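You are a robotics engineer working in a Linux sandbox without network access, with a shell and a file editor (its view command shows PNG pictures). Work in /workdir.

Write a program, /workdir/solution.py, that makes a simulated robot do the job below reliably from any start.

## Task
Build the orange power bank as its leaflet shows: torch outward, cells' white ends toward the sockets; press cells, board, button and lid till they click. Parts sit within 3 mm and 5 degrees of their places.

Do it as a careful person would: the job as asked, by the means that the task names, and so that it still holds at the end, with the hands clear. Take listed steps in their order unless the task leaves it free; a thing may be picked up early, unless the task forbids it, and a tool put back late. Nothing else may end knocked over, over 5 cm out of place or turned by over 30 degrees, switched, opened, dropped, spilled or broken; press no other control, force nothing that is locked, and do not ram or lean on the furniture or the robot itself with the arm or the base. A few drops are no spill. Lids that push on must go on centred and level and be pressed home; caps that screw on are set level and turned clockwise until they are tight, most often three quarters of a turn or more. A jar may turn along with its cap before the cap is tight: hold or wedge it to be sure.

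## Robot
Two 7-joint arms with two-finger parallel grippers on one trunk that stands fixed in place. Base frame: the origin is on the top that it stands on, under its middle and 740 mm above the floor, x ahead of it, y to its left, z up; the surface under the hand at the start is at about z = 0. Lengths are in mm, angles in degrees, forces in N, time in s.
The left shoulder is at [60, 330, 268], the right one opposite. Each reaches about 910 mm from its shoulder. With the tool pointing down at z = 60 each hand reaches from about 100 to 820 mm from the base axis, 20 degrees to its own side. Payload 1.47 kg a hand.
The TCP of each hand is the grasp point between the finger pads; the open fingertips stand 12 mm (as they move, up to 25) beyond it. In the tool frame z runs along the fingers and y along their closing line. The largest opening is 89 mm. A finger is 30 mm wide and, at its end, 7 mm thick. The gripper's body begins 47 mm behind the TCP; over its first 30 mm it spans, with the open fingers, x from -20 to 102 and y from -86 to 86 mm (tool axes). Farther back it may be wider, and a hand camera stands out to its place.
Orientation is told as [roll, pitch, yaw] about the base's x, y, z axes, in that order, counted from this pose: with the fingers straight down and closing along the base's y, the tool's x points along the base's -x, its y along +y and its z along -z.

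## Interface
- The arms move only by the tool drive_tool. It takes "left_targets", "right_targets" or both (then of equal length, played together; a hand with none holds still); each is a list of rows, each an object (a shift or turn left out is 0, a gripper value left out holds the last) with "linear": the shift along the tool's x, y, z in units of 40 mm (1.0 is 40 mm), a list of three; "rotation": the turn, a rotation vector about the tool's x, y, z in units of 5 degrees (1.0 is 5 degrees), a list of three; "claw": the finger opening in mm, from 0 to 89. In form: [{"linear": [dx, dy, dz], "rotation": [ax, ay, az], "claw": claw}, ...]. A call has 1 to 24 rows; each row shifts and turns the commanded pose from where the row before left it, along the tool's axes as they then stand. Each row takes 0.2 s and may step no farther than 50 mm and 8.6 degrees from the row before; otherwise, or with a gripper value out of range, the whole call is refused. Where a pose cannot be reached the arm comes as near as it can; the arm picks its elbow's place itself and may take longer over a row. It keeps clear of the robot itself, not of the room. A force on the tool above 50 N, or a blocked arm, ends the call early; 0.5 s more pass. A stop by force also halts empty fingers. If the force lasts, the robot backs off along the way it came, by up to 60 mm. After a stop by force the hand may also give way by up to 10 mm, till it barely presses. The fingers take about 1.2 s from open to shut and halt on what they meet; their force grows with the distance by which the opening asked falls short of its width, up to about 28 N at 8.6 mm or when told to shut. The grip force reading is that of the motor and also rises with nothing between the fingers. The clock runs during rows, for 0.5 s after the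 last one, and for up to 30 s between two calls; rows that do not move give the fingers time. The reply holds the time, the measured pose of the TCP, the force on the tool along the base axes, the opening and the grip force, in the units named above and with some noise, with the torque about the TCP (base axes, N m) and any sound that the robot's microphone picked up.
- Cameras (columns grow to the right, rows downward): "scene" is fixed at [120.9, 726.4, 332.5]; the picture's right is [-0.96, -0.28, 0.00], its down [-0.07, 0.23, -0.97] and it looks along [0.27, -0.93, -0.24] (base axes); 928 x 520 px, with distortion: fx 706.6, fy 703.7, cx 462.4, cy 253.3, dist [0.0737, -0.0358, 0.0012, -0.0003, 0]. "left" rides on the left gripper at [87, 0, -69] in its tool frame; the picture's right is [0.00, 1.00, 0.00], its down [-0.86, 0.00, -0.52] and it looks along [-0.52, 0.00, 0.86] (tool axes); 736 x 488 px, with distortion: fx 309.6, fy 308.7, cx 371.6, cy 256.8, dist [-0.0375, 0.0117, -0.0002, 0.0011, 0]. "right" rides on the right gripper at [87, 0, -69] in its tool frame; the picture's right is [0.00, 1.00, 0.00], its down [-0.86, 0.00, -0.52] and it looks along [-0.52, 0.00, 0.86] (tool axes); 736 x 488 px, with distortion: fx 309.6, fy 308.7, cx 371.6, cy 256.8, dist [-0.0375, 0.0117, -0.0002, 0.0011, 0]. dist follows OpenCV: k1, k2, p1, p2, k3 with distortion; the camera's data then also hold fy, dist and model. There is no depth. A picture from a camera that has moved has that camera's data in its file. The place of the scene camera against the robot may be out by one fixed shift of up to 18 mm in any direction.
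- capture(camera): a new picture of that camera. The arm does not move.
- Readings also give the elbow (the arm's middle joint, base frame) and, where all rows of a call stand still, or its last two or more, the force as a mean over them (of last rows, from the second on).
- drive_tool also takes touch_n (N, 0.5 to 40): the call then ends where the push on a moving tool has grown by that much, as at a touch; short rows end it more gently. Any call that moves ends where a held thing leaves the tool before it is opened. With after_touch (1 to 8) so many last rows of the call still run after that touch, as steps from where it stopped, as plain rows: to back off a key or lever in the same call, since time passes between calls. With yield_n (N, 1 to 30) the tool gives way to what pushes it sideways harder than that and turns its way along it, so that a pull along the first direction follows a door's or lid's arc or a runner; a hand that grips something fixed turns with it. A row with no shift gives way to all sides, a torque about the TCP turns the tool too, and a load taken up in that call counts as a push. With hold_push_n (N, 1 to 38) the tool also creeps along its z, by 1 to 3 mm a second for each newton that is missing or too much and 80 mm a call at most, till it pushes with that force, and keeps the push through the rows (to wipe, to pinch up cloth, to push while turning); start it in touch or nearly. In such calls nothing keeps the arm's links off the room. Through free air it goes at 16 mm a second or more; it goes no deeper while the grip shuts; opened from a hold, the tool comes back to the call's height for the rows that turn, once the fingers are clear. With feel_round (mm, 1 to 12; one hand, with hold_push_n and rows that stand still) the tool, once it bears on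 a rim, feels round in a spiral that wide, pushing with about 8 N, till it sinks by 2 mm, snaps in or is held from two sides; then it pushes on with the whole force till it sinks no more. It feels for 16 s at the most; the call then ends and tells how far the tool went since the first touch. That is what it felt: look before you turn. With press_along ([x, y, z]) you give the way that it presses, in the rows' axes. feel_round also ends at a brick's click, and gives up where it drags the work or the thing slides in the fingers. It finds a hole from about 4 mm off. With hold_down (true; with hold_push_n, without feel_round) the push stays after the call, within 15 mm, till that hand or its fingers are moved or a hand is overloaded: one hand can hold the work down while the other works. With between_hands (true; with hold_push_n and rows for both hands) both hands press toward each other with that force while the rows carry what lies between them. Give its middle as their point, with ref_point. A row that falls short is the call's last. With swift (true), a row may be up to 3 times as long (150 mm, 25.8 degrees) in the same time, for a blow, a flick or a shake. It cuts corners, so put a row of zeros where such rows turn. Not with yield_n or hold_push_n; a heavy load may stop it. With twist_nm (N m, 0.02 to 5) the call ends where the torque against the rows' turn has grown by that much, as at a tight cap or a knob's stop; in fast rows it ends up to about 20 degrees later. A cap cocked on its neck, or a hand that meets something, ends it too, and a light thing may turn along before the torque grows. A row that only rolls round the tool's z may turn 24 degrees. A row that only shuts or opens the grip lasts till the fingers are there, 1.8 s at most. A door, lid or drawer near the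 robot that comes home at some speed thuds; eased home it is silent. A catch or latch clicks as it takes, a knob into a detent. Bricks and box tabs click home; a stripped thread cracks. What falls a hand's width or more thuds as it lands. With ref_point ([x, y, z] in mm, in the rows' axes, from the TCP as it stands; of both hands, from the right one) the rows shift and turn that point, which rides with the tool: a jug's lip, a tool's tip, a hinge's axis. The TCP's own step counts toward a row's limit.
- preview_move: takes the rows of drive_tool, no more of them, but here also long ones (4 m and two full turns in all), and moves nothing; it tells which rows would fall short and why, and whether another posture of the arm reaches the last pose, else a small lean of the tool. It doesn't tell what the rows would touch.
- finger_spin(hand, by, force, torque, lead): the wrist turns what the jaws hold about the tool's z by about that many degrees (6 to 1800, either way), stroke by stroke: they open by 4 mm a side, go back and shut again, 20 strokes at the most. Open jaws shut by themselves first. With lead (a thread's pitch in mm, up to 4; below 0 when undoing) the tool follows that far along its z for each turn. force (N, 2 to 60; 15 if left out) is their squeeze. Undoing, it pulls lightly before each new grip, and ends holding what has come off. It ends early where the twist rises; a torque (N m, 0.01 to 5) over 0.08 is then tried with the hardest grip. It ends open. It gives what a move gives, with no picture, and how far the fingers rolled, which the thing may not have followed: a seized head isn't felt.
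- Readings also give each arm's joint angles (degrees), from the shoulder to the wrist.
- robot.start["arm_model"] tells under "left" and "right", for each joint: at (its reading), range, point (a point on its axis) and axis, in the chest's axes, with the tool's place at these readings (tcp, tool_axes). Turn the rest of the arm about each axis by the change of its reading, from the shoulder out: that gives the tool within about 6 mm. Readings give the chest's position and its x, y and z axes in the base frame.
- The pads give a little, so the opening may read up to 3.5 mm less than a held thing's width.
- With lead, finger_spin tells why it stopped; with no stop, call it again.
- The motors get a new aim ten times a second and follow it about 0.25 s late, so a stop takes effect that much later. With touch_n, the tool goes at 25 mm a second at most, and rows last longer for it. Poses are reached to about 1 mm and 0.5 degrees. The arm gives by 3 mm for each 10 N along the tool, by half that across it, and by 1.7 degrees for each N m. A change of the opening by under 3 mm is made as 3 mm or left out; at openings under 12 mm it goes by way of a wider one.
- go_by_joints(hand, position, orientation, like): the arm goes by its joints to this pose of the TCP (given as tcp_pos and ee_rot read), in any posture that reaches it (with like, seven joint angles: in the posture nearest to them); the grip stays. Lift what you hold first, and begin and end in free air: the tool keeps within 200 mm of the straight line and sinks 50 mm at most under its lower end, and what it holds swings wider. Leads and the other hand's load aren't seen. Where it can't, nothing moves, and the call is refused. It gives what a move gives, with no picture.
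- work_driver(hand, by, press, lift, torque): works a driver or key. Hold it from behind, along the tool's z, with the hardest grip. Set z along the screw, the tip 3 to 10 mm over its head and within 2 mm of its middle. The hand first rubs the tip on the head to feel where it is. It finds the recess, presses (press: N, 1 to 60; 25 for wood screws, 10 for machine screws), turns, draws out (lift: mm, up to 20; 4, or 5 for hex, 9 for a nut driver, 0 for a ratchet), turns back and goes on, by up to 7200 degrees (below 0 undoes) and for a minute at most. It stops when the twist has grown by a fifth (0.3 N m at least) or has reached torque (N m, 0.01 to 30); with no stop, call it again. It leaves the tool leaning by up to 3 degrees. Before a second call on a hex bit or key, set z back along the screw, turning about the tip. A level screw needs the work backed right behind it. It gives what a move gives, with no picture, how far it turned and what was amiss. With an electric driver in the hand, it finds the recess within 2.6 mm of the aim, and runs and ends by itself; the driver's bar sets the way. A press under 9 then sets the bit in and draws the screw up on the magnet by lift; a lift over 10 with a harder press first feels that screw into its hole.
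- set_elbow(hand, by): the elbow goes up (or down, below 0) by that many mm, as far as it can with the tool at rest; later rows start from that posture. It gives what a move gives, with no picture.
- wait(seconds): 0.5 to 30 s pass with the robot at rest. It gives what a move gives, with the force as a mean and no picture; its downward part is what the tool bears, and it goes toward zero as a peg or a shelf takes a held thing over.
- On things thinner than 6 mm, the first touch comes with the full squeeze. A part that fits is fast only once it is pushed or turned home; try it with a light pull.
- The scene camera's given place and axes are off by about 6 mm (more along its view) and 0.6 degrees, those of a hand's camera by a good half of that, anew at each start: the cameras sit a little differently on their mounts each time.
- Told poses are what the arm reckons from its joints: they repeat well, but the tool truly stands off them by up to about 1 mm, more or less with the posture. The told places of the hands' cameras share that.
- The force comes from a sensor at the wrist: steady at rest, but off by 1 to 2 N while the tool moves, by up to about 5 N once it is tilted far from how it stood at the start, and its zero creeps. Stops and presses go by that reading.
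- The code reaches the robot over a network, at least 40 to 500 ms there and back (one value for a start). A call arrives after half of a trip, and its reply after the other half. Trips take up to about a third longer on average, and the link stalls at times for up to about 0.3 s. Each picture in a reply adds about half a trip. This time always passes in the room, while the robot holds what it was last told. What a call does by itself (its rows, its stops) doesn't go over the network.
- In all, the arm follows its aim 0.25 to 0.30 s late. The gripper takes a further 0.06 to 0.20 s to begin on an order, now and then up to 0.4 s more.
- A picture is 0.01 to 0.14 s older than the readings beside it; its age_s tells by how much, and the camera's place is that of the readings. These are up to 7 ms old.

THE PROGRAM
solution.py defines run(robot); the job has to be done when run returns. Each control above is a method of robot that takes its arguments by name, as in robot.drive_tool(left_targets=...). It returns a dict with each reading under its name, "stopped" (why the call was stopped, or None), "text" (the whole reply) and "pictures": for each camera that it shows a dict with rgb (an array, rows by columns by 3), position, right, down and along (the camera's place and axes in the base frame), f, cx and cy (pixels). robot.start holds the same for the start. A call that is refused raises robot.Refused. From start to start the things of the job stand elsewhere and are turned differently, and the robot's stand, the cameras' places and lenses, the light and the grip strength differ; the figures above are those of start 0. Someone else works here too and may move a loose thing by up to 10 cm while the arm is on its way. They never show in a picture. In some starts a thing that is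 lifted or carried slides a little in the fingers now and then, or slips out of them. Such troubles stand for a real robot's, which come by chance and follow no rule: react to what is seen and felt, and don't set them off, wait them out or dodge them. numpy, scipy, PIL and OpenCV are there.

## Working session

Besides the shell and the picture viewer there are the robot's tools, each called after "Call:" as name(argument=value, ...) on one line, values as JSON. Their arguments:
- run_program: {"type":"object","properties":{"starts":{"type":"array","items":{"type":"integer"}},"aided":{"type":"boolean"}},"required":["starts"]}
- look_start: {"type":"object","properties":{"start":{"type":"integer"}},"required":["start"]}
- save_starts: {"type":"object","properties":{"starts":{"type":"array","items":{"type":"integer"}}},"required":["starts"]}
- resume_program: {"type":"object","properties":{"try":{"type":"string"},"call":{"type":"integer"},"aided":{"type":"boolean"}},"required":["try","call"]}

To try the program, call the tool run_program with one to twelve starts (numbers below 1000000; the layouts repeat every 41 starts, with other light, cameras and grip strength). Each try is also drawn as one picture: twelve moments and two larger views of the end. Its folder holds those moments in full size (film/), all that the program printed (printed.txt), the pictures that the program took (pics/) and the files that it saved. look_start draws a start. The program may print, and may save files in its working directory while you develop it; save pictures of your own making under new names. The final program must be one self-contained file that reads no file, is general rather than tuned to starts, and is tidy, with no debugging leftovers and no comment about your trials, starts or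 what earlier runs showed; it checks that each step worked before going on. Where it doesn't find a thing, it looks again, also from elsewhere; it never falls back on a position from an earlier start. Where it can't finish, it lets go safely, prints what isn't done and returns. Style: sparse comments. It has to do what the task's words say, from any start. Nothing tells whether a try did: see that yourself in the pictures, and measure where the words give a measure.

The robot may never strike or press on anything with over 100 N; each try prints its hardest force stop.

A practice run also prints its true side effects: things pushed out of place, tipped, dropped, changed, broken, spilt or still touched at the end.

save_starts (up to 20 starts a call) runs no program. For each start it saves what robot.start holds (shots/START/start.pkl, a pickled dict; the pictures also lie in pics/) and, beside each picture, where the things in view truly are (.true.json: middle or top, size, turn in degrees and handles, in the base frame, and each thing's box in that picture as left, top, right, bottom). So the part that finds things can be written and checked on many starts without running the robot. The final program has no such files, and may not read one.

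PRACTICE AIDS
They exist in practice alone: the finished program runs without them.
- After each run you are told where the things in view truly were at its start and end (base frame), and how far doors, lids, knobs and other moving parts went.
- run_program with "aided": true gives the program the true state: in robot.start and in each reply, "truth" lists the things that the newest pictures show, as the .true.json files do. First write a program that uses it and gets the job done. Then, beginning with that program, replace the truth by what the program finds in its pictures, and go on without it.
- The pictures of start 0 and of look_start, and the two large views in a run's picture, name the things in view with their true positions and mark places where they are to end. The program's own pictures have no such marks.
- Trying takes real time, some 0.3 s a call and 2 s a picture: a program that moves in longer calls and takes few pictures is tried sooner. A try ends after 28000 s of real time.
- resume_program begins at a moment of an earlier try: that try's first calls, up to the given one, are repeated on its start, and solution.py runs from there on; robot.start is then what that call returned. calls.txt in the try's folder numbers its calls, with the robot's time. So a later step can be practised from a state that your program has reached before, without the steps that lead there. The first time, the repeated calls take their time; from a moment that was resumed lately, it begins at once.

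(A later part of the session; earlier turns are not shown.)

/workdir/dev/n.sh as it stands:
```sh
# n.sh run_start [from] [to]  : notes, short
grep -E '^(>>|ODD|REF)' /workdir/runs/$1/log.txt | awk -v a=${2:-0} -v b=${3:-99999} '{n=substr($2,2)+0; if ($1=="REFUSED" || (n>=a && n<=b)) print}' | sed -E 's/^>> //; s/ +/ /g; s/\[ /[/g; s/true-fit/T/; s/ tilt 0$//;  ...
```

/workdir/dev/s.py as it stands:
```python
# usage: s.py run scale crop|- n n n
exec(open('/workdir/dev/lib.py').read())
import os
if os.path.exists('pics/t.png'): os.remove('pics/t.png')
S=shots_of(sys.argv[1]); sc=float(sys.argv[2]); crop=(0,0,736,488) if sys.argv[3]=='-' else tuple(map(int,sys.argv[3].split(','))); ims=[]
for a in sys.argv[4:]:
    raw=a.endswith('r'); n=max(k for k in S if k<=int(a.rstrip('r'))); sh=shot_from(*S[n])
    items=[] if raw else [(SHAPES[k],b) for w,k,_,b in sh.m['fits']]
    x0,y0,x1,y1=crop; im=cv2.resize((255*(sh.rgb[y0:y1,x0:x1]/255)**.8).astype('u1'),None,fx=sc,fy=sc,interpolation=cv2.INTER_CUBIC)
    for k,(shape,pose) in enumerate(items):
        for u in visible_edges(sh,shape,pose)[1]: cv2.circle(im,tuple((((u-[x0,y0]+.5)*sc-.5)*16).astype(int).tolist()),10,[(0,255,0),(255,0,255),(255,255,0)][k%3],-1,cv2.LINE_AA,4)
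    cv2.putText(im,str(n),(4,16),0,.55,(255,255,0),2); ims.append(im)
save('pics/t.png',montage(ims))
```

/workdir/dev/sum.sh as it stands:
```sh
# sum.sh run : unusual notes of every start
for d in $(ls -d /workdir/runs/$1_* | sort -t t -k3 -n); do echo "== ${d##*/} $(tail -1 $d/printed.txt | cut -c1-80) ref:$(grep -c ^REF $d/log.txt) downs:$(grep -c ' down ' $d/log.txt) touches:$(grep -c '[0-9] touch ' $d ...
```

Call:
run_program(starts=[1,3,4,5,6,7], aided=true)

```text
start 1: the program ran to its end; ended at 1639 s after 889 calls; force stops 0; side effects: none; picture: runs/047_start1/film.png
truly, at the start (base frame, mm): orange bank shell middle [266.0, -167.0, 6.0], turned -5.0 degrees; white torch plate middle [227.0, -338.0, 15.0], turned -99.0 degrees; blue contact plate middle [221.0, -375.0, 15.0], turned -99.0 degrees; black socket plate middle [216.0, -413.0, 15.0], turned -99.0 degrees; grey foam pad middle [418.0, -359.0, 15.0], turned -87.0 degrees; grey foam pad middle [480.0, -357.0, 15.0], turned -87.0 degrees; green battery cell middle [277.0, -263.0, 9.0], turned 17.0 degrees; green battery cell middle [475.0, -51.0, 9.0], turned 105.0 degrees; green battery cell middle [164.0, 18.0, 9.0], turned -40.0 degrees; green battery cell middle [260.0, 78.0, 9.0], turned 175.0 degrees; red power board middle [321.0, -345.0, 17.0], turned -76.0 degrees; yellow push button middle [450.0, -472.0, 7.0], turned 137.0 degrees; orange bank lid middle [408.0, -182.0, 7.0], turned -89.0 degrees; power board rest middle [321.0, -344.0, 7.0], turned -76.0 degrees; grey plate rest middle [221.0, -375.0, 5.0], turned -99.0 degrees; leaflet middle [622.0, -166.0, 133.0], turned -91.0 degrees
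truly, at the end (base frame, mm): orange bank shell middle [267.0, -166.0, 6.0], turned -6.0 degrees; white torch plate middle [177.0, -157.0, 14.0], turned -6.0 degrees; red power board middle [338.0, -173.0, 14.0], turned -6.0 degrees; yellow push button middle [330.0, -172.0, 21.0], turned 81.0 degrees; orange bank lid middle [267.0, -166.0, 20.0], turned -6.0 degrees; purple back cover middle [325.0, 400.0, 35.0], turned -90.0 degrees; leaflet middle [619.0, 400.0, 133.0], turned -90.0 degrees; clamped phone middle [329.0, 400.0, 19.0], turned -90.0 degrees
DONE

start 3: the program ran to its end; ended at 1310 s after 779 calls; force stops 0; side effects: none; picture: runs/047_start3/film.png
truly, at the start (base frame, mm): orange bank shell middle [236.0, -368.0, 6.0], turned 42.0 degrees; white torch plate middle [219.0, -506.0, 15.0], turned -103.0 degrees; blue contact plate middle [210.0, -543.0, 15.0], turned -103.0 degrees; black socket plate middle [202.0, -580.0, 15.0], turned -103.0 degrees; grey foam pad middle [364.0, -555.0, 15.0], turned -90.0 degrees; grey foam pad middle [426.0, -555.0, 15.0], turned -90.0 degrees; green battery cell middle [125.0, -145.0, 9.0], turned -57.0 degrees; green battery cell middle [81.0, -501.0, 9.0], turned 65.0 degrees; green battery cell middle [277.0, -89.0, 9.0], turned 140.0 degrees; green battery cell middle [434.0, -458.0, 9.0], turned -94.0 degrees; red power board middle [295.0, -539.0, 17.0], turned -93.0 degrees; yellow push button middle [214.0, -647.0, 7.0], turned -47.0 degrees; orange bank lid middle [372.0, -382.0, 7.0], turned -89.0 degrees; leaflet middle [569.0, 200.0, 133.0], turned -90.0 degrees; grey plate rest middle [210.0, -543.0, 5.0], turned -103.0 degrees; purple back cover middle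 [275.0, 200.0, 35.0], turned -90.0 degrees
truly, at the end (base frame, mm): orange bank shell middle [239.0, -367.0, 6.0], turned 43.0 degrees; white torch plate middle [173.0, -429.0, 14.0], turned 43.0 degrees; blue contact plate middle [227.0, -378.0, 14.0], turned 43.0 degrees; black socket plate middle [306.0, -305.0, 14.0], turned 43.0 degrees; grey foam pad middle [364.0, -555.0, 15.0], turned -90.0 degrees; grey foam pad middle [426.0, -555.0, 15.0], turned -90.0 degrees; green battery cell middle [261.0, -362.0, 12.0], turned 43.0 degrees; green battery cell middle [208.0, -411.0, 12.0], turned 43.0 degrees; green battery cell middle [193.0, -395.0, 12.0], turned 43.0 degrees; green battery cell middle [245.0, -346.0, 12.0], turned 43.0 degrees; red power board middle [291.0, -318.0, 14.0], turned 44.0 degrees; yellow push button middle [336.0, -394.0, 6.0], turned -38.0 degrees; orange bank lid middle [372.0, -382.0, 7.0], turned -89.0 degrees; white cell rest middle [255.0, -205.0, 3.0], turned -90.0 degrees; purple back cover middle [275.0, 200.0, 35.0], turned -90.0 degrees; clamped phone middle [279.0, 200.0, 19.0], turned -90.0 degrees
TROUBLE the button cannot be brought to its place

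start 4: the program ran to its end; ended at 1864 s after 1067 calls; force stops 0; side effects: none; picture: runs/047_start4/film.png
truly, at the start (base frame, mm): orange bank shell middle [328.0, -119.0, 6.0], turned -89.0 degrees; white torch plate middle [192.0, -199.0, 15.0], turned -87.0 degrees; blue contact plate middle [194.0, -237.0, 15.0], turned -87.0 degrees; black socket plate middle [196.0, -275.0, 15.0], turned -87.0 degrees; grey foam pad middle [408.0, -188.0, 15.0], turned -86.0 degrees; grey foam pad middle [470.0, -184.0, 15.0], turned -86.0 degrees; green battery cell middle [334.0, 22.0, 13.0], turned 128.0 degrees; green battery cell middle [153.0, -58.0, 9.0], turned -143.0 degrees; green battery cell middle [245.0, -129.0, 9.0], turned 59.0 degrees; green battery cell middle [169.0, 106.0, 9.0], turned -1.0 degrees; red power board middle [292.0, -309.0, 17.0], turned -63.0 degrees; yellow push button middle [130.0, -222.0, 7.0], turned 35.0 degrees; orange bank lid middle [455.0, 23.0, 7.0], turned -93.0 degrees; white cell rest middle [333.0, 42.0, 3.0], turned -87.0 degrees; foam pad rest middle [439.0, -186.0, 7.0], turned -86.0 degrees; leaflet middle [619.0, -130.0, 133.0], turned -90.0 degrees
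truly, at the end (base frame, mm): orange bank shell middle [330.0, -125.0, 6.0], turned -89.0 degrees; red power board middle [332.0, -196.0, 14.0], turned -88.0 degrees; yellow push button middle [331.0, -188.0, 21.0], turned 6.0 degrees; orange bank lid middle [330.0, -125.0, 20.0], turned -89.0 degrees; purple back cover middle [325.0, 450.0, 35.0], turned -90.0 degrees; leaflet middle [619.0, 450.0, 133.0], turned -90.0 degrees; clamped phone middle [329.0, 450.0, 19.0], turned -90.0 degrees; red scrap tray middle [380.0, 605.0, 10.0], turned -90.0 degrees
DONE

start 5: the program ran to its end; ended at 1588 s after 597 calls; force stops 0; side effects: none; picture: runs/047_start5/film.png
truly, at the start (base frame, mm): orange bank shell middle [280.0, -376.0, 6.0], turned 149.0 degrees; white torch plate middle [246.0, -536.0, 15.0], turned -90.0 degrees; blue contact plate middle [246.0, -574.0, 15.0], turned -90.0 degrees; black socket plate middle [246.0, -612.0, 15.0], turned -90.0 degrees; grey foam pad middle [317.0, -684.0, 15.0], turned -87.0 degrees; grey foam pad middle [379.0, -682.0, 15.0], turned -87.0 degrees; green battery cell middle [141.0, -572.0, 9.0], turned -28.0 degrees; green battery cell middle [162.0, -245.0, 9.0], turned 4.0 degrees; green battery cell middle [456.0, -259.0, 9.0], turned 26.0 degrees; green battery cell middle [290.0, -152.0, 9.0], turned -151.0 degrees; red power board middle [335.0, -545.0, 17.0], turned -86.0 degrees; yellow push button middle [258.0, -658.0, 7.0], turned -84.0 degrees; orange bank lid middle [440.0, -470.0, 7.0], turned 81.0 degrees; grey plate rest middle [246.0, -574.0, 5.0], turned -90.0 degrees; purple back cover middle [325.0, 150.0, 35.0], turned -90.0 degrees; power board rest middle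 [335.0, -545.0, 7.0], turned -86.0 degrees
truly, at the end (base frame, mm): orange bank shell middle [265.0, -372.0, 6.0], turned 148.0 degrees; white torch plate middle [363.0, -425.0, 1.0], turned -31.0 degrees; blue contact plate middle [246.0, -574.0, 15.0], turned -90.0 degrees; black socket plate middle [246.0, -612.0, 15.0], turned -90.0 degrees; grey foam pad middle [317.0, -684.0, 15.0], turned -87.0 degrees; grey foam pad middle [379.0, -682.0, 15.0], turned -87.0 degrees; green battery cell middle [141.0, -572.0, 9.0], turned -28.0 degrees; green battery cell middle [162.0, -245.0, 9.0], turned 4.0 degrees; green battery cell middle [456.0, -259.0, 9.0], turned 26.0 degrees; green battery cell middle [290.0, -152.0, 9.0], turned -151.0 degrees; red power board middle [335.0, -545.0, 17.0], turned -86.0 degrees; yellow push button middle [258.0, -658.0, 7.0], turned -84.0 degrees; orange bank lid middle [440.0, -470.0, 7.0], turned 81.0 degrees; power board rest middle [335.0, -545.0, 7.0], turned -86.0 degrees; white cell rest middle [305.0, -255.0, 3.0], turned -90.0 degrees; grey plate rest middle [246.0, -574.0, 5.0], turned -90.0 degrees
TROUBLE the torch plate had to be pushed clear

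start 6: the program ran to its end; ended at 2238 s after 1277 calls; force stops 0; side effects: none; picture: runs/047_start6/film.png
truly, at the start (base frame, mm): orange bank shell middle [203.0, -122.0, 6.0], turned -138.0 degrees; white torch plate middle [252.0, -306.0, 15.0], turned -107.0 degrees; blue contact plate middle [241.0, -343.0, 15.0], turned -107.0 degrees; black socket plate middle [231.0, -379.0, 15.0], turned -107.0 degrees; grey foam pad middle [421.0, -204.0, 15.0], turned -94.0 degrees; grey foam pad middle [483.0, -208.0, 15.0], turned -94.0 degrees; green battery cell middle [335.0, 186.0, 9.0], turned -166.0 degrees; green battery cell middle [296.0, 121.0, 9.0], turned -111.0 degrees; green battery cell middle [370.0, 103.0, 11.0], turned -97.0 degrees; green battery cell middle [142.0, 78.0, 9.0], turned -132.0 degrees; red power board middle [344.0, -237.0, 17.0], turned -97.0 degrees; yellow push button middle [336.0, -367.0, 7.0], turned 28.0 degrees; orange bank lid middle [441.0, 65.0, 7.0], turned -93.0 degrees; foam pad rest middle [452.0, -206.0, 7.0], turned -94.0 degrees; power board rest middle [344.0, -236.0, 7.0], turned -97.0 degrees; leaflet middle [619.0, -118.0, 133.0], turned -90.0 degrees
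truly, at the end (base frame, mm): orange bank shell middle [194.0, -107.0, 6.0], turned -133.0 degrees; white torch plate middle [256.0, -41.0, 14.0], turned -133.0 degrees; blue contact plate middle [205.0, -95.0, 14.0], turned -132.0 degrees; black socket plate middle [131.0, -173.0, 14.0], turned -134.0 degrees; grey foam pad middle [251.0, -169.0, 2.0], turned 46.0 degrees; grey foam pad middle [259.0, -95.0, 8.0], turned -133.0 degrees; green battery cell middle [189.0, -128.0, 12.0], turned -133.0 degrees; green battery cell middle [222.0, -61.0, 12.0], turned -133.0 degrees; green battery cell middle [238.0, -76.0, 12.0], turned -133.0 degrees; green battery cell middle [173.0, -113.0, 12.0], turned -133.0 degrees; red power board middle [145.0, -159.0, 14.0], turned -133.0 degrees; yellow push button middle [150.0, -153.0, 21.0], turned 96.0 degrees; orange bank lid middle [441.0, 65.0, 7.0], turned -93.0 degrees; white cell rest middle [305.0, 45.0, 3.0], turned -90.0 degrees; power board rest middle [344.0, -236.0, 7.0], turned -97.0 degrees; foam pad rest middle [452.0, -206.0, 7.0], turned -94.0 degrees
TROUBLE the fingers did not close on the pad

start 7: the program ran to its end; ended at 2019 s after 1155 calls; force stops 0; side effects: none; picture: runs/047_start7/film.png
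truly, at the start (base frame, mm): orange bank shell middle [177.0, -87.0, 6.0], turned 9.0 degrees; white torch plate middle [200.0, -253.0, 15.0], turned -76.0 degrees; blue contact plate middle [209.0, -290.0, 15.0], turned -76.0 degrees; black socket plate middle [217.0, -327.0, 15.0], turned -76.0 degrees; grey foam pad middle [381.0, -363.0, 15.0], turned -93.0 degrees; grey foam pad middle [443.0, -366.0, 15.0], turned -93.0 degrees; green battery cell middle [203.0, -176.0, 9.0], turned -133.0 degrees; green battery cell middle [316.0, -62.0, 9.0], turned -95.0 degrees; green battery cell middle [161.0, 40.0, 9.0], turned 17.0 degrees; green battery cell middle [337.0, -174.0, 9.0], turned 107.0 degrees; red power board middle [328.0, -259.0, 17.0], turned -93.0 degrees; yellow push button middle [313.0, -331.0, 7.0], turned 133.0 degrees; orange bank lid middle [440.0, -85.0, 7.0], turned 84.0 degrees; leaflet middle [617.0, -101.0, 133.0], turned -92.0 degrees; white cell rest middle [305.0, 45.0, 3.0], turned -90.0 degrees; grey plate rest middle [209.0, -290.0, 5.0], turned -76.0 degrees
truly, at the end (base frame, mm): orange bank shell middle [179.0, -89.0, 6.0], turned 9.0 degrees; white torch plate middle [90.0, -103.0, 14.0], turned 9.0 degrees; blue contact plate middle [162.0, -92.0, 14.0], turned 9.0 degrees; black socket plate middle [268.0, -76.0, 14.0], turned 9.0 degrees; grey foam pad middle [126.0, -98.0, 23.0], turned -171.0 degrees; grey foam pad middle [216.0, 7.0, 5.0], turned -6.0 degrees; green battery cell middle [128.0, -108.0, 12.0], turned 9.0 degrees; green battery cell middle [124.0, -86.0, 12.0], turned 9.0 degrees; green battery cell middle [199.0, -97.0, 12.0], turned 9.0 degrees; green battery cell middle [196.0, -75.0, 12.0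], turned 9.0 degrees; red power board middle [249.0, -78.0, 14.0], turned 10.0 degrees; yellow push button middle [241.0, -80.0, 21.0], turned 139.0 degrees; orange bank lid middle [440.0, -85.0, 7.0], turned 84.0 degrees; grey plate rest middle [209.0, -290.0, 5.0], turned -76.0 degrees; power board rest middle [328.0, -258.0, 7.0], turned -93.0 degrees; foam pad rest middle [412.0, -365.0, 7.0], turned -93.0 degrees
TROUBLE the left hand cannot come down there
```

```bash
cd /workdir; H=34 sh dev/sum.sh 047 | grep -v -E "would fall short|relay none|tool went since" | cut -c1-130 | uniq -c -f1 | sed 's/^ *//'
```

```text
1 == 047_start1 DONE ref:0 downs:12 touches:10
1 #27 stock 5 1 {'cell': 1}
1 #368 DROP board pick [ 321. -344. 72.] ([326.0, -373.0, 6.0], 8)
1 #368 again the board slipped out of the fingers
1 #460 DROP button pick [ 456. -466. 63.] ([444.0, -467.0, 7.0], 0)
1 #460 again the button slipped out of the fingers
1 #543 DROP pad way 1.00 [ 219. -164. 86.] ([215.0, -164.0, 23.0], 0)
1 #543 again the pad slipped out of the fingers
1 #591 DROP pad way 0.16 [ 457. -306. 82.] ([457.0, -307.0, 9.0], 13)
1 #591 again the pad slipped out of the fingers
1 #670 DROP lid way 0.99 [ 268. -168. 80.] ([268.0, -169.0, 26.0], 4)
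1 #670 again the lid slipped out of the fingers
1 #695 stock 7 0 {}
1 #708 stock 11 0 {}
1 ODD #753 drive_tool left ['heard: pop']
1 #778 again the lid does not click
1 #778 plan relay left cost 4 price 0 [ 267.23 -167.51] lift 0.0
1 #806 again the lid has lain on the pads
1 == 047_start3 TROUBLE the button cannot be brought to its place ref:5 downs:9 touches:5
1 #192 slid cell
1 #243 SLIDE cell [ 0.58 -0.27 2.66 0. ] w 17.8
1 #247 slid cell
1 #386 DROP board pick [ 295. -539. 70.] ([303.0, -544.0, 17.0], 0)
1 #386 again the board slipped out of the fingers
1 #470 DROP button way 0.56 [ 318. -442. 88.] ([308.0, -453.0, 6.0], 90)
1 #470 again the button slipped out of the fingers
1 #501 again the button had to be pushed clear
1 #522 plan relay right cost 198 price 57 [ 333.64 -393.79] lift 0.0
1 #541 again the button lies the other way round
1 #541 again the button cannot be brought to its place
1 #567 plan relay right cost 197 price 57 [ 333.45 -393.83] lift 0.0
1 #586 again the button lies the other way round
1 #586 again the button cannot be brought to its place
1 #612 plan relay right cost 198 price 57 [ 333.52 -393.8 ] lift 0.0
1 #631 again the button lies the other way round
1 == 047_start4 DONE ref:0 downs:20 touches:7
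1 #154 slid cell
1 #327 DROP board way 0.95 [ 330. -202. 80.] ([330.0, -197.0, 15.0], 0)
1 #327 again the board slipped out of the fingers
3 #368 again the board had to be pushed clear
1 == 047_start5 TROUBLE the torch plate had to be pushed clear ref:1 downs:5 touches:0
1 #84 again the torch plate is not in its place
1 #105 stock 6 1 {'cell': 1, 'pad': 2}
1 #120 again the torch plate cannot be brought to its place
1 #140 stock 6 1 {'cell': 1, 'pad': 2}
1 #155 again the torch plate cannot be brought to its place
1 #175 stock 6 1 {'cell': 1, 'pad': 2}
1 #190 again the torch plate cannot be brought to its place
1 #210 stock 6 1 {'cell': 1, 'pad': 2}
1 == 047_start6 TROUBLE the fingers did not close on the pad ref:2 downs:14 touches:6
1 #322 DROP board pick [ 344. -237. 73.] ([352.0, -243.0, 17.0], 0)
1 #322 again the board slipped out of the fingers
1 #366 slid board
1 #421 DROP button pick [ 337. -375. 62.] ([337.0, -366.0, 7.0], 0)
1 #421 again the button slipped out of the fingers
1 ODD #516 drive_tool left ['stopped in row 3 (left hand): the held thing left the tool; the commanded pose is now the measured one'
1 ODD #517 drive_tool left ['stopped in row 3 (left hand): the held thing left the tool; the commanded pose is now the measured one'
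1 ODD #518 drive_tool left ['stopped in row 3 (left hand): the held thing left the tool; the commanded pose is now the measured one'
1 ODD #519 drive_tool left ['stopped in row 5 (left hand): the held thing left the tool; the commanded pose is now the measured one'
1 #519 again the pad slipped out of the fingers
1 #561 DROP pad way 0.85 [ 270. -108. 87.] ([272.0, -108.0, 11.0], 30)
1 #561 again the pad slipped out of the fingers
3 #602 again the fingers did not close on the pad
2 #716 again the pad is not where it was
1 ODD #786 drive_tool left ['stopped in row 3 (left hand): the held thing left the tool; the commanded pose is now the measured one'
1 ODD #787 drive_tool left ['stopped in row 3 (left hand): the held thing left the tool; the commanded pose is now the measured one'
1 #825 again the pad is not where it was
1 #843 again the pad cannot be brought to its place
2 #879 again the pad is not where it was
1 #936 plan relay left cost 101 price 80 [ 273.16 -109.51] lift 0.0
1 #961 DROP pad way 0.52 [ 266. -143. 61.] ([263.0, -139.0, 2.0], 0)
1 == 047_start7 TROUBLE the left hand cannot come down there ref:0 downs:17 touches:6
1 #314 DROP board way 1.00 [250. -79. 79.] ([249.0, -79.0, 16.0], 2)
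1 #314 again the board slipped out of the fingers
1 #400 DROP button pick [ 310. -325. 64.] ([321.0, -343.0, 6.0], 90)
1 #400 again the button slipped out of the fingers
1 #418 plan relay left cost 62 price 0 [ 321.84 -342.75] lift 0.0
1 ODD #435 drive_tool left ['left hand out of reach, approached as far as the arm can: row 1 (row 1: the arm is stretched; short by 
1 #439 again the fingers did not close on the button
1 #472 again the button is not where it was
1 #489 plan relay left cost 72 price 0 [ 321.87 -342.9 ] lift 0.0
1 ODD #506 drive_tool left ['left hand out of reach, approached as far as the arm can: row 1 (row 1: the arm is stretched; short by 
1 #510 again the fingers did not close on the button
1 #543 again the button is not where it was
1 #560 plan relay left cost 84 price 10 [ 321.73 -342.21] lift 0.0
1 ODD #577 drive_tool left ['left hand out of reach, approached as far as the arm can: row 2 (row 2: the arm is stretched; short by 
1 #581 again the fingers did not close on the button
1 #614 again the button is not where it was
1 #631 plan relay left cost 86 price 18 [ 321.44 -342.86] lift 0.0
1 #660 plan relay up right cost 330 price 187 [ 200. -143.] lift 0.0
1 #774 DROP pad pick [ 382. -358. 70.] ([381.0, -363.0, 15.0], 0)
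1 #774 again the pad slipped out of the fingers
1 #860 DROP pad way 0.52 [216. 1. 133.] ([216.0, 6.0, 5.0], 10)
1 #860 again the pad slipped out of the fingers
3 #907 again the fingers did not close on the pad
3 #1018 again the pad is not where it was
```

```bash
cd /workdir && W=170 sh dev/n.sh 047_start5 20 160 | grep -v "relay none" | uniq -c -f1 | sed 's/^ *//'; grep -E '^#(7[0-9]|8[0-4]) ' runs/047_start5/log.txt | sed -E 's/ q=\[[^]]*\]//; s/ M=\[[^]]*\]//' | cut -c1-230
```

```text
1 #28 calibrated right 0.99 [0.6 2.32 2.62 -0.1 -0.25 -0.09]
1 #43 stock 5 1 {}
1 #43 plan torch plate right cost 54 price 0 [245.19 -537.81] lift 0.0
1 #58 sight torch plate [-1.75 1.91 -0.98 0 1.28 -0.2 ] 0.95 | T [-1.1 0.1 0.7] 1
1 #58 lens 0.20001407 0.006354424
1 #61 shut torch plate [-0.11 -0.07 0.42 0 0 -0.11] (2.4, 24.1, ([-0.1, -0.4, 0.6])) 
1 #68 load torch plate [-0.01 -0.36 0.38 0.6 0 0.01] 0.96 | T [0.4 0.8 0 ] -0
1 #68 shell [-0.09 -0.87 0.21 0.01 0 -0.17] 0.96 | T [-0.3 0.5 -0.2] -0
1 #71 shell [-0.17 0 0 0.02 0.01 0 ] 0.95 | T [-0.5 0.6 -0.3] -0
1 #77 feel torch plate [-0.11 -0.6 -9.01 0.1 -0.2 -0.19] 0 
1 ODD #78 drive_tool right ['the right tool went since the first touch: [2.8, -2.6, -11.8]', 'stopped in row 2 (right hand): it sank and bears again, or is held from two si
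1 #78 down torch plate [0.42 -4.77 2.89 0 -0.2 -0.09] -1.5 
1 #84 shell [6.01 2. -0.07 0.01 0.01 -0.71] 0.95 | T [-0.3 0.2 -0.2] 1
1 #84 check torch plate [-3.85 3.74 -0.39 -0.2 -0.1 0.57] 0.15 | T [9.4 3. -2. ] 0
1 #84 paint torch plate 0.0
1 #84 again the torch plate is not in its place
1 #105 stock 6 1 {'cell': 1, 'pad': 2}
1 #120 stock 10 1 {}
1 #120 plan torch plate none
1 #120 again the torch plate cannot be brought to its place
1 #140 stock 6 1 {'cell': 1, 'pad': 2}
1 #155 stock 10 1 {}
1 #155 plan torch plate none
1 #155 again the torch plate cannot be brought to its place
1 REFUSED go_by_joints {'hand': 'right', 'position': [382.26182720554823, -498.58112858097934, 152.69304819304986], 'orientation': [-38.20241173738951, -2.1426044005440423,
#70 wait None {'seconds': 0.5}
#71 capture None {'camera': 'right'}
#72 drive_tool right {'touch_n': 4} t=147.5 p=[357.7, -423.3, 50.3] r=[-0.1, -0.2, 59.2] F=[-0.3, -0.9, 0.2] w=2.4 g=24.9
#73 drive_tool right {} t=148.9 p=[358.9, -422.4, 55.3] r=[-0.1, -0.2, 59.2] F=[-0.1, -0.4, 0.0] w=2.4 g=25.0
#74 drive_tool right {'touch_n': 4} t=150.6 p=[358.6, -422.4, 51.0] r=[0.0, -0.2, 59.2] F=[0.1, -0.5, 0.2] w=2.4 g=24.7
#75 drive_tool right {} t=151.9 p=[358.1, -422.7, 54.5] r=[-0.1, -0.2, 59.2] F=[-0.4, -0.3, 0.2] w=2.4 g=24.4
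#76 drive_tool right {'touch_n': 4} t=153.5 p=[358.0, -423.1, 50.9] r=[-0.1, -0.2, 59.2] F=[0.7, -0.4, 0.4] w=2.4 g=24.1
#77 drive_tool right {'touch_n': 4} t=155.9 p=[358.7, -423.2, 46.4] r=[-0.1, -0.2, 59.2] F=[0.4, -0.6, 0.5] w=2.4 g=24.1 ["stopped in row 7 (right hand): the force on the tool changed by as much as was asked; the commanded pose no
#78 drive_tool right {'hold_push_n': 6, 'feel_round': 4, 'press_along': [1.1726960746454151e-21, -1.5329654681719926e-21, 1.0]} t=166.8 p=[362.0, -425.8, 34.5] r=[0.0, -0.2, 59.1] F=[0.0, -0.4, 1.6] w=2.4 g=24.4 ['the right tool w
#79 drive_tool right {} t=168.8 p=[362.7, -426.0, 35.3] r=[0.0, -0.2, 59.2] F=[0.5, -0.2, 3.0] w=12.0 g=0.1
#80 drive_tool right {} t=170.5 p=[362.2, -426.2, 47.9] r=[0.0, -0.3, 59.2] F=[-0.2, -0.3, 0.1] w=12.0 g=0.1
#81 drive_tool right {} t=171.9 p=[361.8, -426.0, 76.4] r=[-0.1, -0.3, 59.2] F=[0.6, -0.3, -0.6] w=12.0 g=0.0
#82 drive_tool right {} t=173.8 p=[362.1, -426.1, 76.2] r=[0.0, -0.3, 59.2] F=[0.1, -0.4, -0.1] w=30.0 g=0.0
#83 wait None {'seconds': 0.5}
#84 capture None {'camera': 'right'}
```

```bash
cd /workdir && for d in runs/03[5-9]_* runs/04*_*; do [ -f $d/log.txt ] && grep -E '^>> #[0-9]+ (feel|down [a-z]+ plate)' $d/log.txt | sed -E 's/^>> //; s/ +/ /g; s/\[ /[/g' | awk -v d=${d##*/} '/ feel /{f=$0; sub(/.*\[/,"",f); split(f,a," "); fl=1; next} / down /{ if(fl){g=$0; sub(/.*\[/,"",g); split(g,b," "); print d,$1,$3,"from",a[1],a[2],a[3],"to",b[1],b[2],b[3]} fl=0}'; done | column -t | cut -c1-110; echo total downs; cat runs/03[5-9]_*/log.txt runs/04*_*/log.txt | grep -cE '^>> #[0-9]+ down (torch|contact|socket) plate'
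```

```text
total downs
198bash: column: command not found
```

```bash
cd /workdir && python3 dev/s.py 047_start5 2.0 220,170,520,440 71 84r 104r 119r; grep -n -E "hunt|confirm|find" runs/047_start5/log.txt | sed -n 22,75p | cut -c1-90
```

```text
144:   find lid 0.95 0.58 [ 439.9  -471.72   -0.12]
145:   find cell rest 0.99 0.77 [ 305.1  -255.67   -0.29]
146:   find cell rest 0.86 0.29 [ 326.71 -726.13    0.03]
147:   find cell 0.82 0.39 [ 454.56 -262.74    9.67]
148:   find cell 0.80 0.80 [ 139.89 -572.91    9.83]
149:   find cell 0.77 0.71 [ 290.33 -153.44    9.48]
150:   find cell 0.72 0.66 [ 161.62 -245.67    9.23]
151:   find cell 0.38 0.10 [ 317.16 -155.18   10.22]
152:   find contact plate 0.90 0.61 [ 245.14 -575.36    4.08]
153:   find contact plate 0.44 0.60 [ 245.17 -575.37    4.08]
154:   confirm contact plate 0.85 0.60 [ 245.16 -575.33    4.14]
155:   confirm socket plate 0.86 0.43 [ 245.36 -612.18    3.89]
156:   find board 0.87 0.73 [ 334.19 -546.62   12.94]
157:   find button 0.95 0.68 [ 256.64 -659.23   -0.01]
158:   find pad rest 0.83 0.39 [ 347.15 -685.28    0.03]
159:   find pad rest 0.72 0.12 [ 156.32 -285.83    0.01]
160:   hunt torch plate 1.00 0.15 [ 241.04 -540.55    2.47]
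161:   hunt torch plate 1.00 0.20 [ 250.98 -540.62    2.49]
162:   hunt torch plate 1.00 0.81 [ 361.73 -426.18    1.53]
163:   hunt torch plate 1.00 0.56 [ 359.5  -430.08    1.58]
164:   hunt torch plate 0.98 0.86 [ 361.83 -426.39    0.05]
165:   hunt torch plate 0.98 0.78 [ 361.73 -426.18    2.2 ]
166:   hunt torch plate 0.95 0.20 [ 366.79 -159.92    0.05]
167:   hunt torch plate 0.94 0.63 [ 520.49 -362.51   19.91]
168:   hunt torch plate 0.94 0.22 [ 525.88 -455.14   15.68]
169:   hunt torch plate 0.94 0.29 [ 518.55 -363.97   16.84]
170:   hunt torch plate 0.90 0.16 [ 366.08 -162.82    3.58]
171:   hunt torch plate 0.88 0.36 [ 527.16 -351.94    0.02]
172:   hunt torch plate 0.86 0.39 [ 522.62 -341.58    4.  ]
173:   hunt prone torch plate 0.62 0.02 [ 240.12 -264.32    0.26]
190:   find shell 1.00 0.86 [ 273.99 -375.5     0.21]
191:   find shell 0.98 0.34 [ 440.05 -472.38   -0.02]
192:   find lid 0.95 0.59 [ 440.04 -471.75   -0.23]
193:   find cell rest 0.99 0.78 [ 305.03 -255.36   -0.33]
194:   find cell rest 0.78 0.26 [ 370.65 -721.45    0.  ]
195:   find cell 0.82 0.43 [ 457.95 -259.57    9.48]
196:   find cell 0.83 0.68 [ 139.92 -572.36    9.99]
197:   find cell 0.79 0.72 [ 161.35 -245.39    9.14]
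198:   find cell 0.74 0.69 [ 290.03 -152.96    8.96]
199:   find cell 0.37 0.09 [ 328.87 -152.73   10.17]
200:   find contact plate 0.87 0.57 [ 245.29 -575.35    4.1 ]
201:   find contact plate 0.33 0.24 [ 245.84 -570.93    4.  ]
202:   confirm contact plate 0.88 0.57 [ 245.3  -575.35    4.18]
203:   confirm socket plate 0.93 0.49 [ 245.24 -612.16    3.89]
204:   find board 0.82 0.63 [ 334.07 -546.29   12.91]
205:   find button 0.95 0.65 [ 256.65 -658.42   -0.02]
206:   find pad rest 0.85 0.34 [ 346.87 -683.27   -0.06]
207:   find pad rest 0.57 0.17 [ 158.13 -281.82   -0.02]
208:   hunt torch plate 1.00 0.13 [ 240.92 -540.54    2.4 ]
209:   hunt torch plate 1.00 0.15 [ 250.79 -540.47    2.67]
210:   hunt torch plate 1.00 0.80 [ 361.71 -426.44    0.93]
211:   hunt torch plate 1.00 0.41 [ 357.69 -433.07    1.29]
212:   hunt torch plate 0.98 0.31 [ 523.8  -355.68   16.65]
213:   hunt torch plate 0.98 0.57 [ 520.86 -360.38   17.19]
```

View /workdir/pics/t.png

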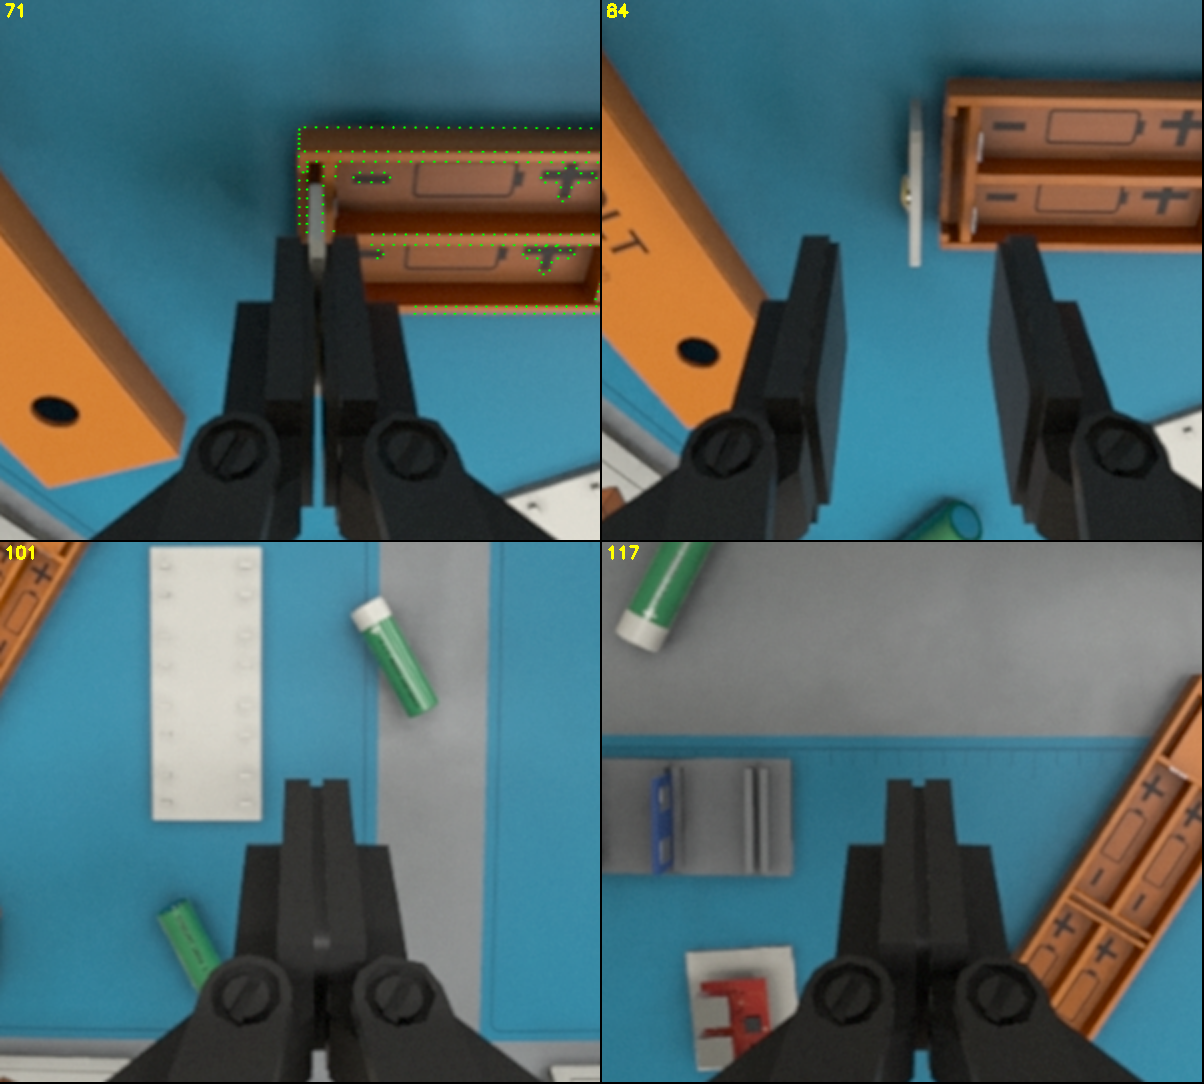

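```bash
cd /workdir && for d in runs/03[5-9]_* runs/04*_*; do [ -f $d/log.txt ] && grep -E '^>> #[0-9]+ (feel|down [a-z]+ plate)' $d/log.txt | sed -E 's/^>> //; s/ +/ /g; s/\[ /[/g' | awk -v d=${d##*/} '/ feel /{f=$0; sub(/.*\[/,"",f); split(f,a," "); fl=1; next} / down /{ if(fl){g=$0; sub(/.*\[/,"",g); split(g,b," "); print d,$1,$3,"from",a[1],a[2],a[3],"to",b[1],b[2],b[3]} fl=0}'; done | cut -c1-110;  W=130 sh dev/n.sh 047_start5 210 600 | grep -E "again|plan|shut|down|sight" | grep -v "relay none" | uniq -c -f1 | sed 's/^ *//' | head -40
```

```text
038_start17 #146 socket from -1.95 0.43 -8.49 to 0.3 -1.06 0.43
038_start5 #72 torch from -0.18 -0.68 -9.41 to -1.64 0.78 -3.21
038_start5 #148 socket from -0.51 -0.57 -6.99 to -1.16 1.46 0.31
038_start8 #63 torch from -1.14 0.12 -3.82 to -1.5 -1.48 -3.64
038_start8 #115 contact from -0.83 -0.81 -11.56 to 2.27 -1.5 -2.76
043_start11 #54 torch from 0.07 -0.55 -9.21 to 1.89 -0.56 0.09
043_start15 #118 contact from 0.09 0.79 -8.21 to -0.87 -1.85 -0.41
043_start17 #145 socket from -2.28 0.47 -8.32 to 0.18 -1.22 0.57
044_start3 #260 socket from -0.49 0.96 -9.21 to 1.4 -1.1 -0.01
044_start4 #52 torch from -0.04 0.35 -11.04 to 2.72 2.01 -1.64
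044_start4 #90 contact from 0.51 0.73 -7.78 to 0.67 -1.97 0.62
046_start2 #272 contact from 0.1 0.76 -8.05 to 0.04 0.26 -0.05
046_start2 #424 socket from -1.82 0.83 -8.91 to 1.07 2.21 -0.12
047_start1 #171 socket from -1.69 0.37 -8.48 to -0.73 -0.24 1.13
047_start3 #161 socket from -0.49 -0.55 -7.04 to 0.06 0.92 -0.34
047_start5 #78 torch from -0.11 -0.6 -9.01 to 0.42 -4.77 2.89
047_start5 #461 torch from -2.33 0.7 -9.61 to 0.05 -1.73 -0.81
047_start5 #547 torch from -0.16 -1.23 -9.48 to -2.99 -4.89 2.12
1 #225 plan torch plate none
1 #225 again the torch plate cannot be brought to its place
1 #260 plan torch plate none
1 #260 again the torch plate cannot be brought to its place
1 #295 plan torch plate none
1 #302 again the torch plate had to be pushed clear
1 #337 plan relay right cost 68 price 0 [370.77 -431.51] lift 0.0
1 #352 sight prone torch plate [-0.74 -0.79 0.21 -0.22 0.82 -0.13] 0.92 | T [-0.8 0.2 0.4] 180 tilt 90
1 #352 again the torch plate lies the other way round
1 #352 plan relay right cost 62 price 0 [371.86 -431.23] lift 0.0
1 #366 sight prone torch plate [-0.11 0.11 -0.27 0.22 0.67 -0.21] 0.98 | T [-0.8 0.1 0.7] -0 tilt 90
1 #371 shut prone torch plate [0.59 0.03 1.7 -0.1 -0.1 -0.15] (40.4, 22.6, ([-0.7, -0.7, 0.4])) 
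1 #389 down prone torch plate [-0.01 -0.04 0 0.1 0 0.09] -4 
1 #392 plan relay up right cost 309 price 187 [225. -418.] lift 0.0
1 #410 sight prone torch plate [-0.86 -0.07 0.27 0 0 -0.17] 0.99 | T [0.6 0.2 -0.3] -179 tilt 90
1 #415 shut prone torch plate [-1.58 0.37 0.89 0.05 -0.1 0.23] (40.4, 23.5, ([-0.7, -0.5, 3. ])) 
1 #425 down prone torch plate [0.94 0.53 0.46 0.05 -0.1 0.08] -4 
1 #428 plan torch plate right cost 74 price 18 [225.65 -416.95] lift 0.0
1 #443 sight torch plate [-0.33 -1.28 0.17 0 -0.07 -0.06] 0.89 | T [-0.6 -0.1 -0.2] -0
1 #446 shut torch plate [-0.16 0.59 0.8 0.01 -0.1 0.03] (2.4, 24.3, ([-0.5, -0.3, -0.4])) 
1 #461 down torch plate [0.05 -1.73 -0.81 -0.01 0.1 -0.06] -1.5 
1 #467 again the torch plate is not in its place
1 #503 plan torch plate right cost 30 price 0 [345.67 -419.76] lift 0.0
1 #518 sight torch plate [0.9 0.54 -1.14 0 -3.12 -0.06] 0.89 | T [0.3 0.7 0.2] -180
1 #518 again the torch plate lies the other way round
1 #518 plan torch plate right cost 25 price 0 [346.68 -419.74] lift 0.0
1 #532 sight torch plate [-0.3 -0.05 -0.05 0 1.45 -0.04] 0.92 | T [0 0.9 0.2] 0
1 #535 shut torch plate [0.17 -0.38 -0.52 -0.1 0 0.06] (2.4, 24.5, ([-0.5, -0.3, -0.3])) 
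1 #547 down torch plate [-2.99 -4.89 2.12 -0.3 -0.6 0.02] -1.5 
1 #553 again the torch plate is not in its place
1 #589 plan torch plate none
1 #596 again the torch plate had to be pushed clear
```

```bash
cd /workdir && W=170 sh dev/n.sh 047_start5 446 468; W=170 sh dev/n.sh 047_start5 536 554;  grep -E '^#(45[5-9]|46[0-2]) ' runs/047_start5/log.txt | sed -E 's/ q=\[[^]]*\]//; s/ M=\[[^]]*\]//; s/.press_along.: \[[^]]*\]//' | cut -c1-330; python3 dev/s.py 047_start5 2.0 220,170,520,440 456 467r
```

```text
REFUSED go_by_joints {'hand': 'right', 'position': [382.26182720554823, -498.58112858097934, 152.69304819304986], 'orientation': [-38.20241173738951, -2.1426044005440423,
#446 shut torch plate [-0.16 0.59 0.8 0.01 -0.1 0.03] (2.4, 24.3, ([-0.5, -0.3, -0.4])) 
#453 load torch plate [0.01 0.04 0.38 0.25 0 0.01] 0.98 | T [-0.6 -0.5 -0.9] -0
#453 shell [-0.2 -1.82 -0.19 -0.01 0 0.05] 0.96 | T [-1. -1. -0.1] 1
#456 shell [0.09 0.23 0 -0.02 0.01 -0.01] 0.97 | T [-0.8 -0.9 -0.1] 1
#460 feel torch plate [-2.33 0.7 -9.61 -0.07 -0.3 0.14] 0 
ODD #461 drive_tool right ['the right tool went since the first touch: [-2.1, 1.6, -9.4]', 'stopped in row 2 (right hand): it sank and bears again, or is held from two si
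#461 down torch plate [0.05 -1.73 -0.81 -0.01 0.1 -0.06] -1.5 
#467 shell [0.06 0.25 -0.16 -0.01 0 0.11] 0.75 | T [-5.6 2.3 0 ] 1
#467 check torch plate [3.62 0.37 0.01 0.07 0.36 -0.81] 0.21 | T [-1.4 1.1 0.8] 1
#467 paint torch plate 0.19
#467 again the torch plate is not in its place
REFUSED go_by_joints {'hand': 'right', 'position': [382.26182720554823, -498.58112858097934, 152.69304819304986], 'orientation': [-38.20241173738951, -2.1426044005440423,
#541 load torch plate [-0.01 -0.1 0.6 -0.38 0 0.01] 0.97 | T [0 0.4 0.1] 0
#541 shell [-1.84 -0.51 -0.08 0.01 0 0.13] 0.96 | T [-0.3 -0.1 -0.2] 0
#544 shell [0.01 -0.05 -0.04 0.02 0.01 0 ] 0.96 | T [-0.3 -0.2 -0.1] 0
#546 feel torch plate [-0.16 -1.23 -9.48 -0.1 0 0.02] 0 
ODD #547 drive_tool right ['the right tool went since the first touch: [4.0, 0.4, -11.5]', 'stopped in row 2 (right hand): it sank and bears again, or is held from two si
#547 down torch plate [-2.99 -4.89 2.12 -0.3 -0.6 0.02] -1.5 
#553 shell [4.58 2.09 0.01 0.01 0 -1.08] 0.96 | T [-0.3 0.2 -0.2] 1
#553 check torch plate [-2.87 3.74 -0.33 -0.17 -2.08 -0.23] 0.16 | T [11. 6.6 -2.1] 2
#553 paint torch plate 0.0
#553 again the torch plate is not in its place
#455 wait None {'seconds': 0.5}
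#456 capture None {'camera': 'right'}
#457 drive_tool right {'touch_n': 4} t=1228.0 p=[353.5, -417.7, 52.1] r=[0.1, -12.3, -121.8] F=[-0.4, -0.4, -0.4] w=2.4 g=24.5
#458 drive_tool right {} t=1229.3 p=[354.7, -418.3, 55.7] r=[0.2, -12.3, -121.8] F=[-0.4, -0.4, -0.3] w=2.4 g=24.7
#459 drive_tool right {'touch_n': 4} t=1231.0 p=[354.3, -418.1, 51.6] r=[0.1, -12.3, -121.8] F=[-0.3, -0.7, -0.9] w=2.4 g=24.2
#460 drive_tool right {'touch_n': 4} t=1233.1 p=[354.6, -418.4, 48.3] r=[0.1, -12.3, -121.8] F=[-0.4, -1.0, 0.0] w=2.4 g=24.5 ["stopped in row 6 (right hand): the force on the tool changed by as much as was asked; the commanded pose now lies on the row's line, as far along as the tool got"]
#461 drive_tool right {'hold_push_n': 6, 'feel_round': 4, } t=1238.1 p=[352.8, -416.7, 39.2] r=[0.0, -11.9, -121.6] F=[-0.2, -0.4, -0.3] w=2.4 g=24.3 ['the right tool went since the first touch: [-2.1, 1.6, -9.4]', 'stopped in row 2 (right hand): it sank and bears again, or is held from two sides; the commanded pose is now the m
#462 drive_tool right {} t=1240.0 p=[352.9, -416.7, 39.5] r=[0.0, -11.8, -121.6] F=[0.2, -0.5, 0.8] w=12.0 g=0.0
```

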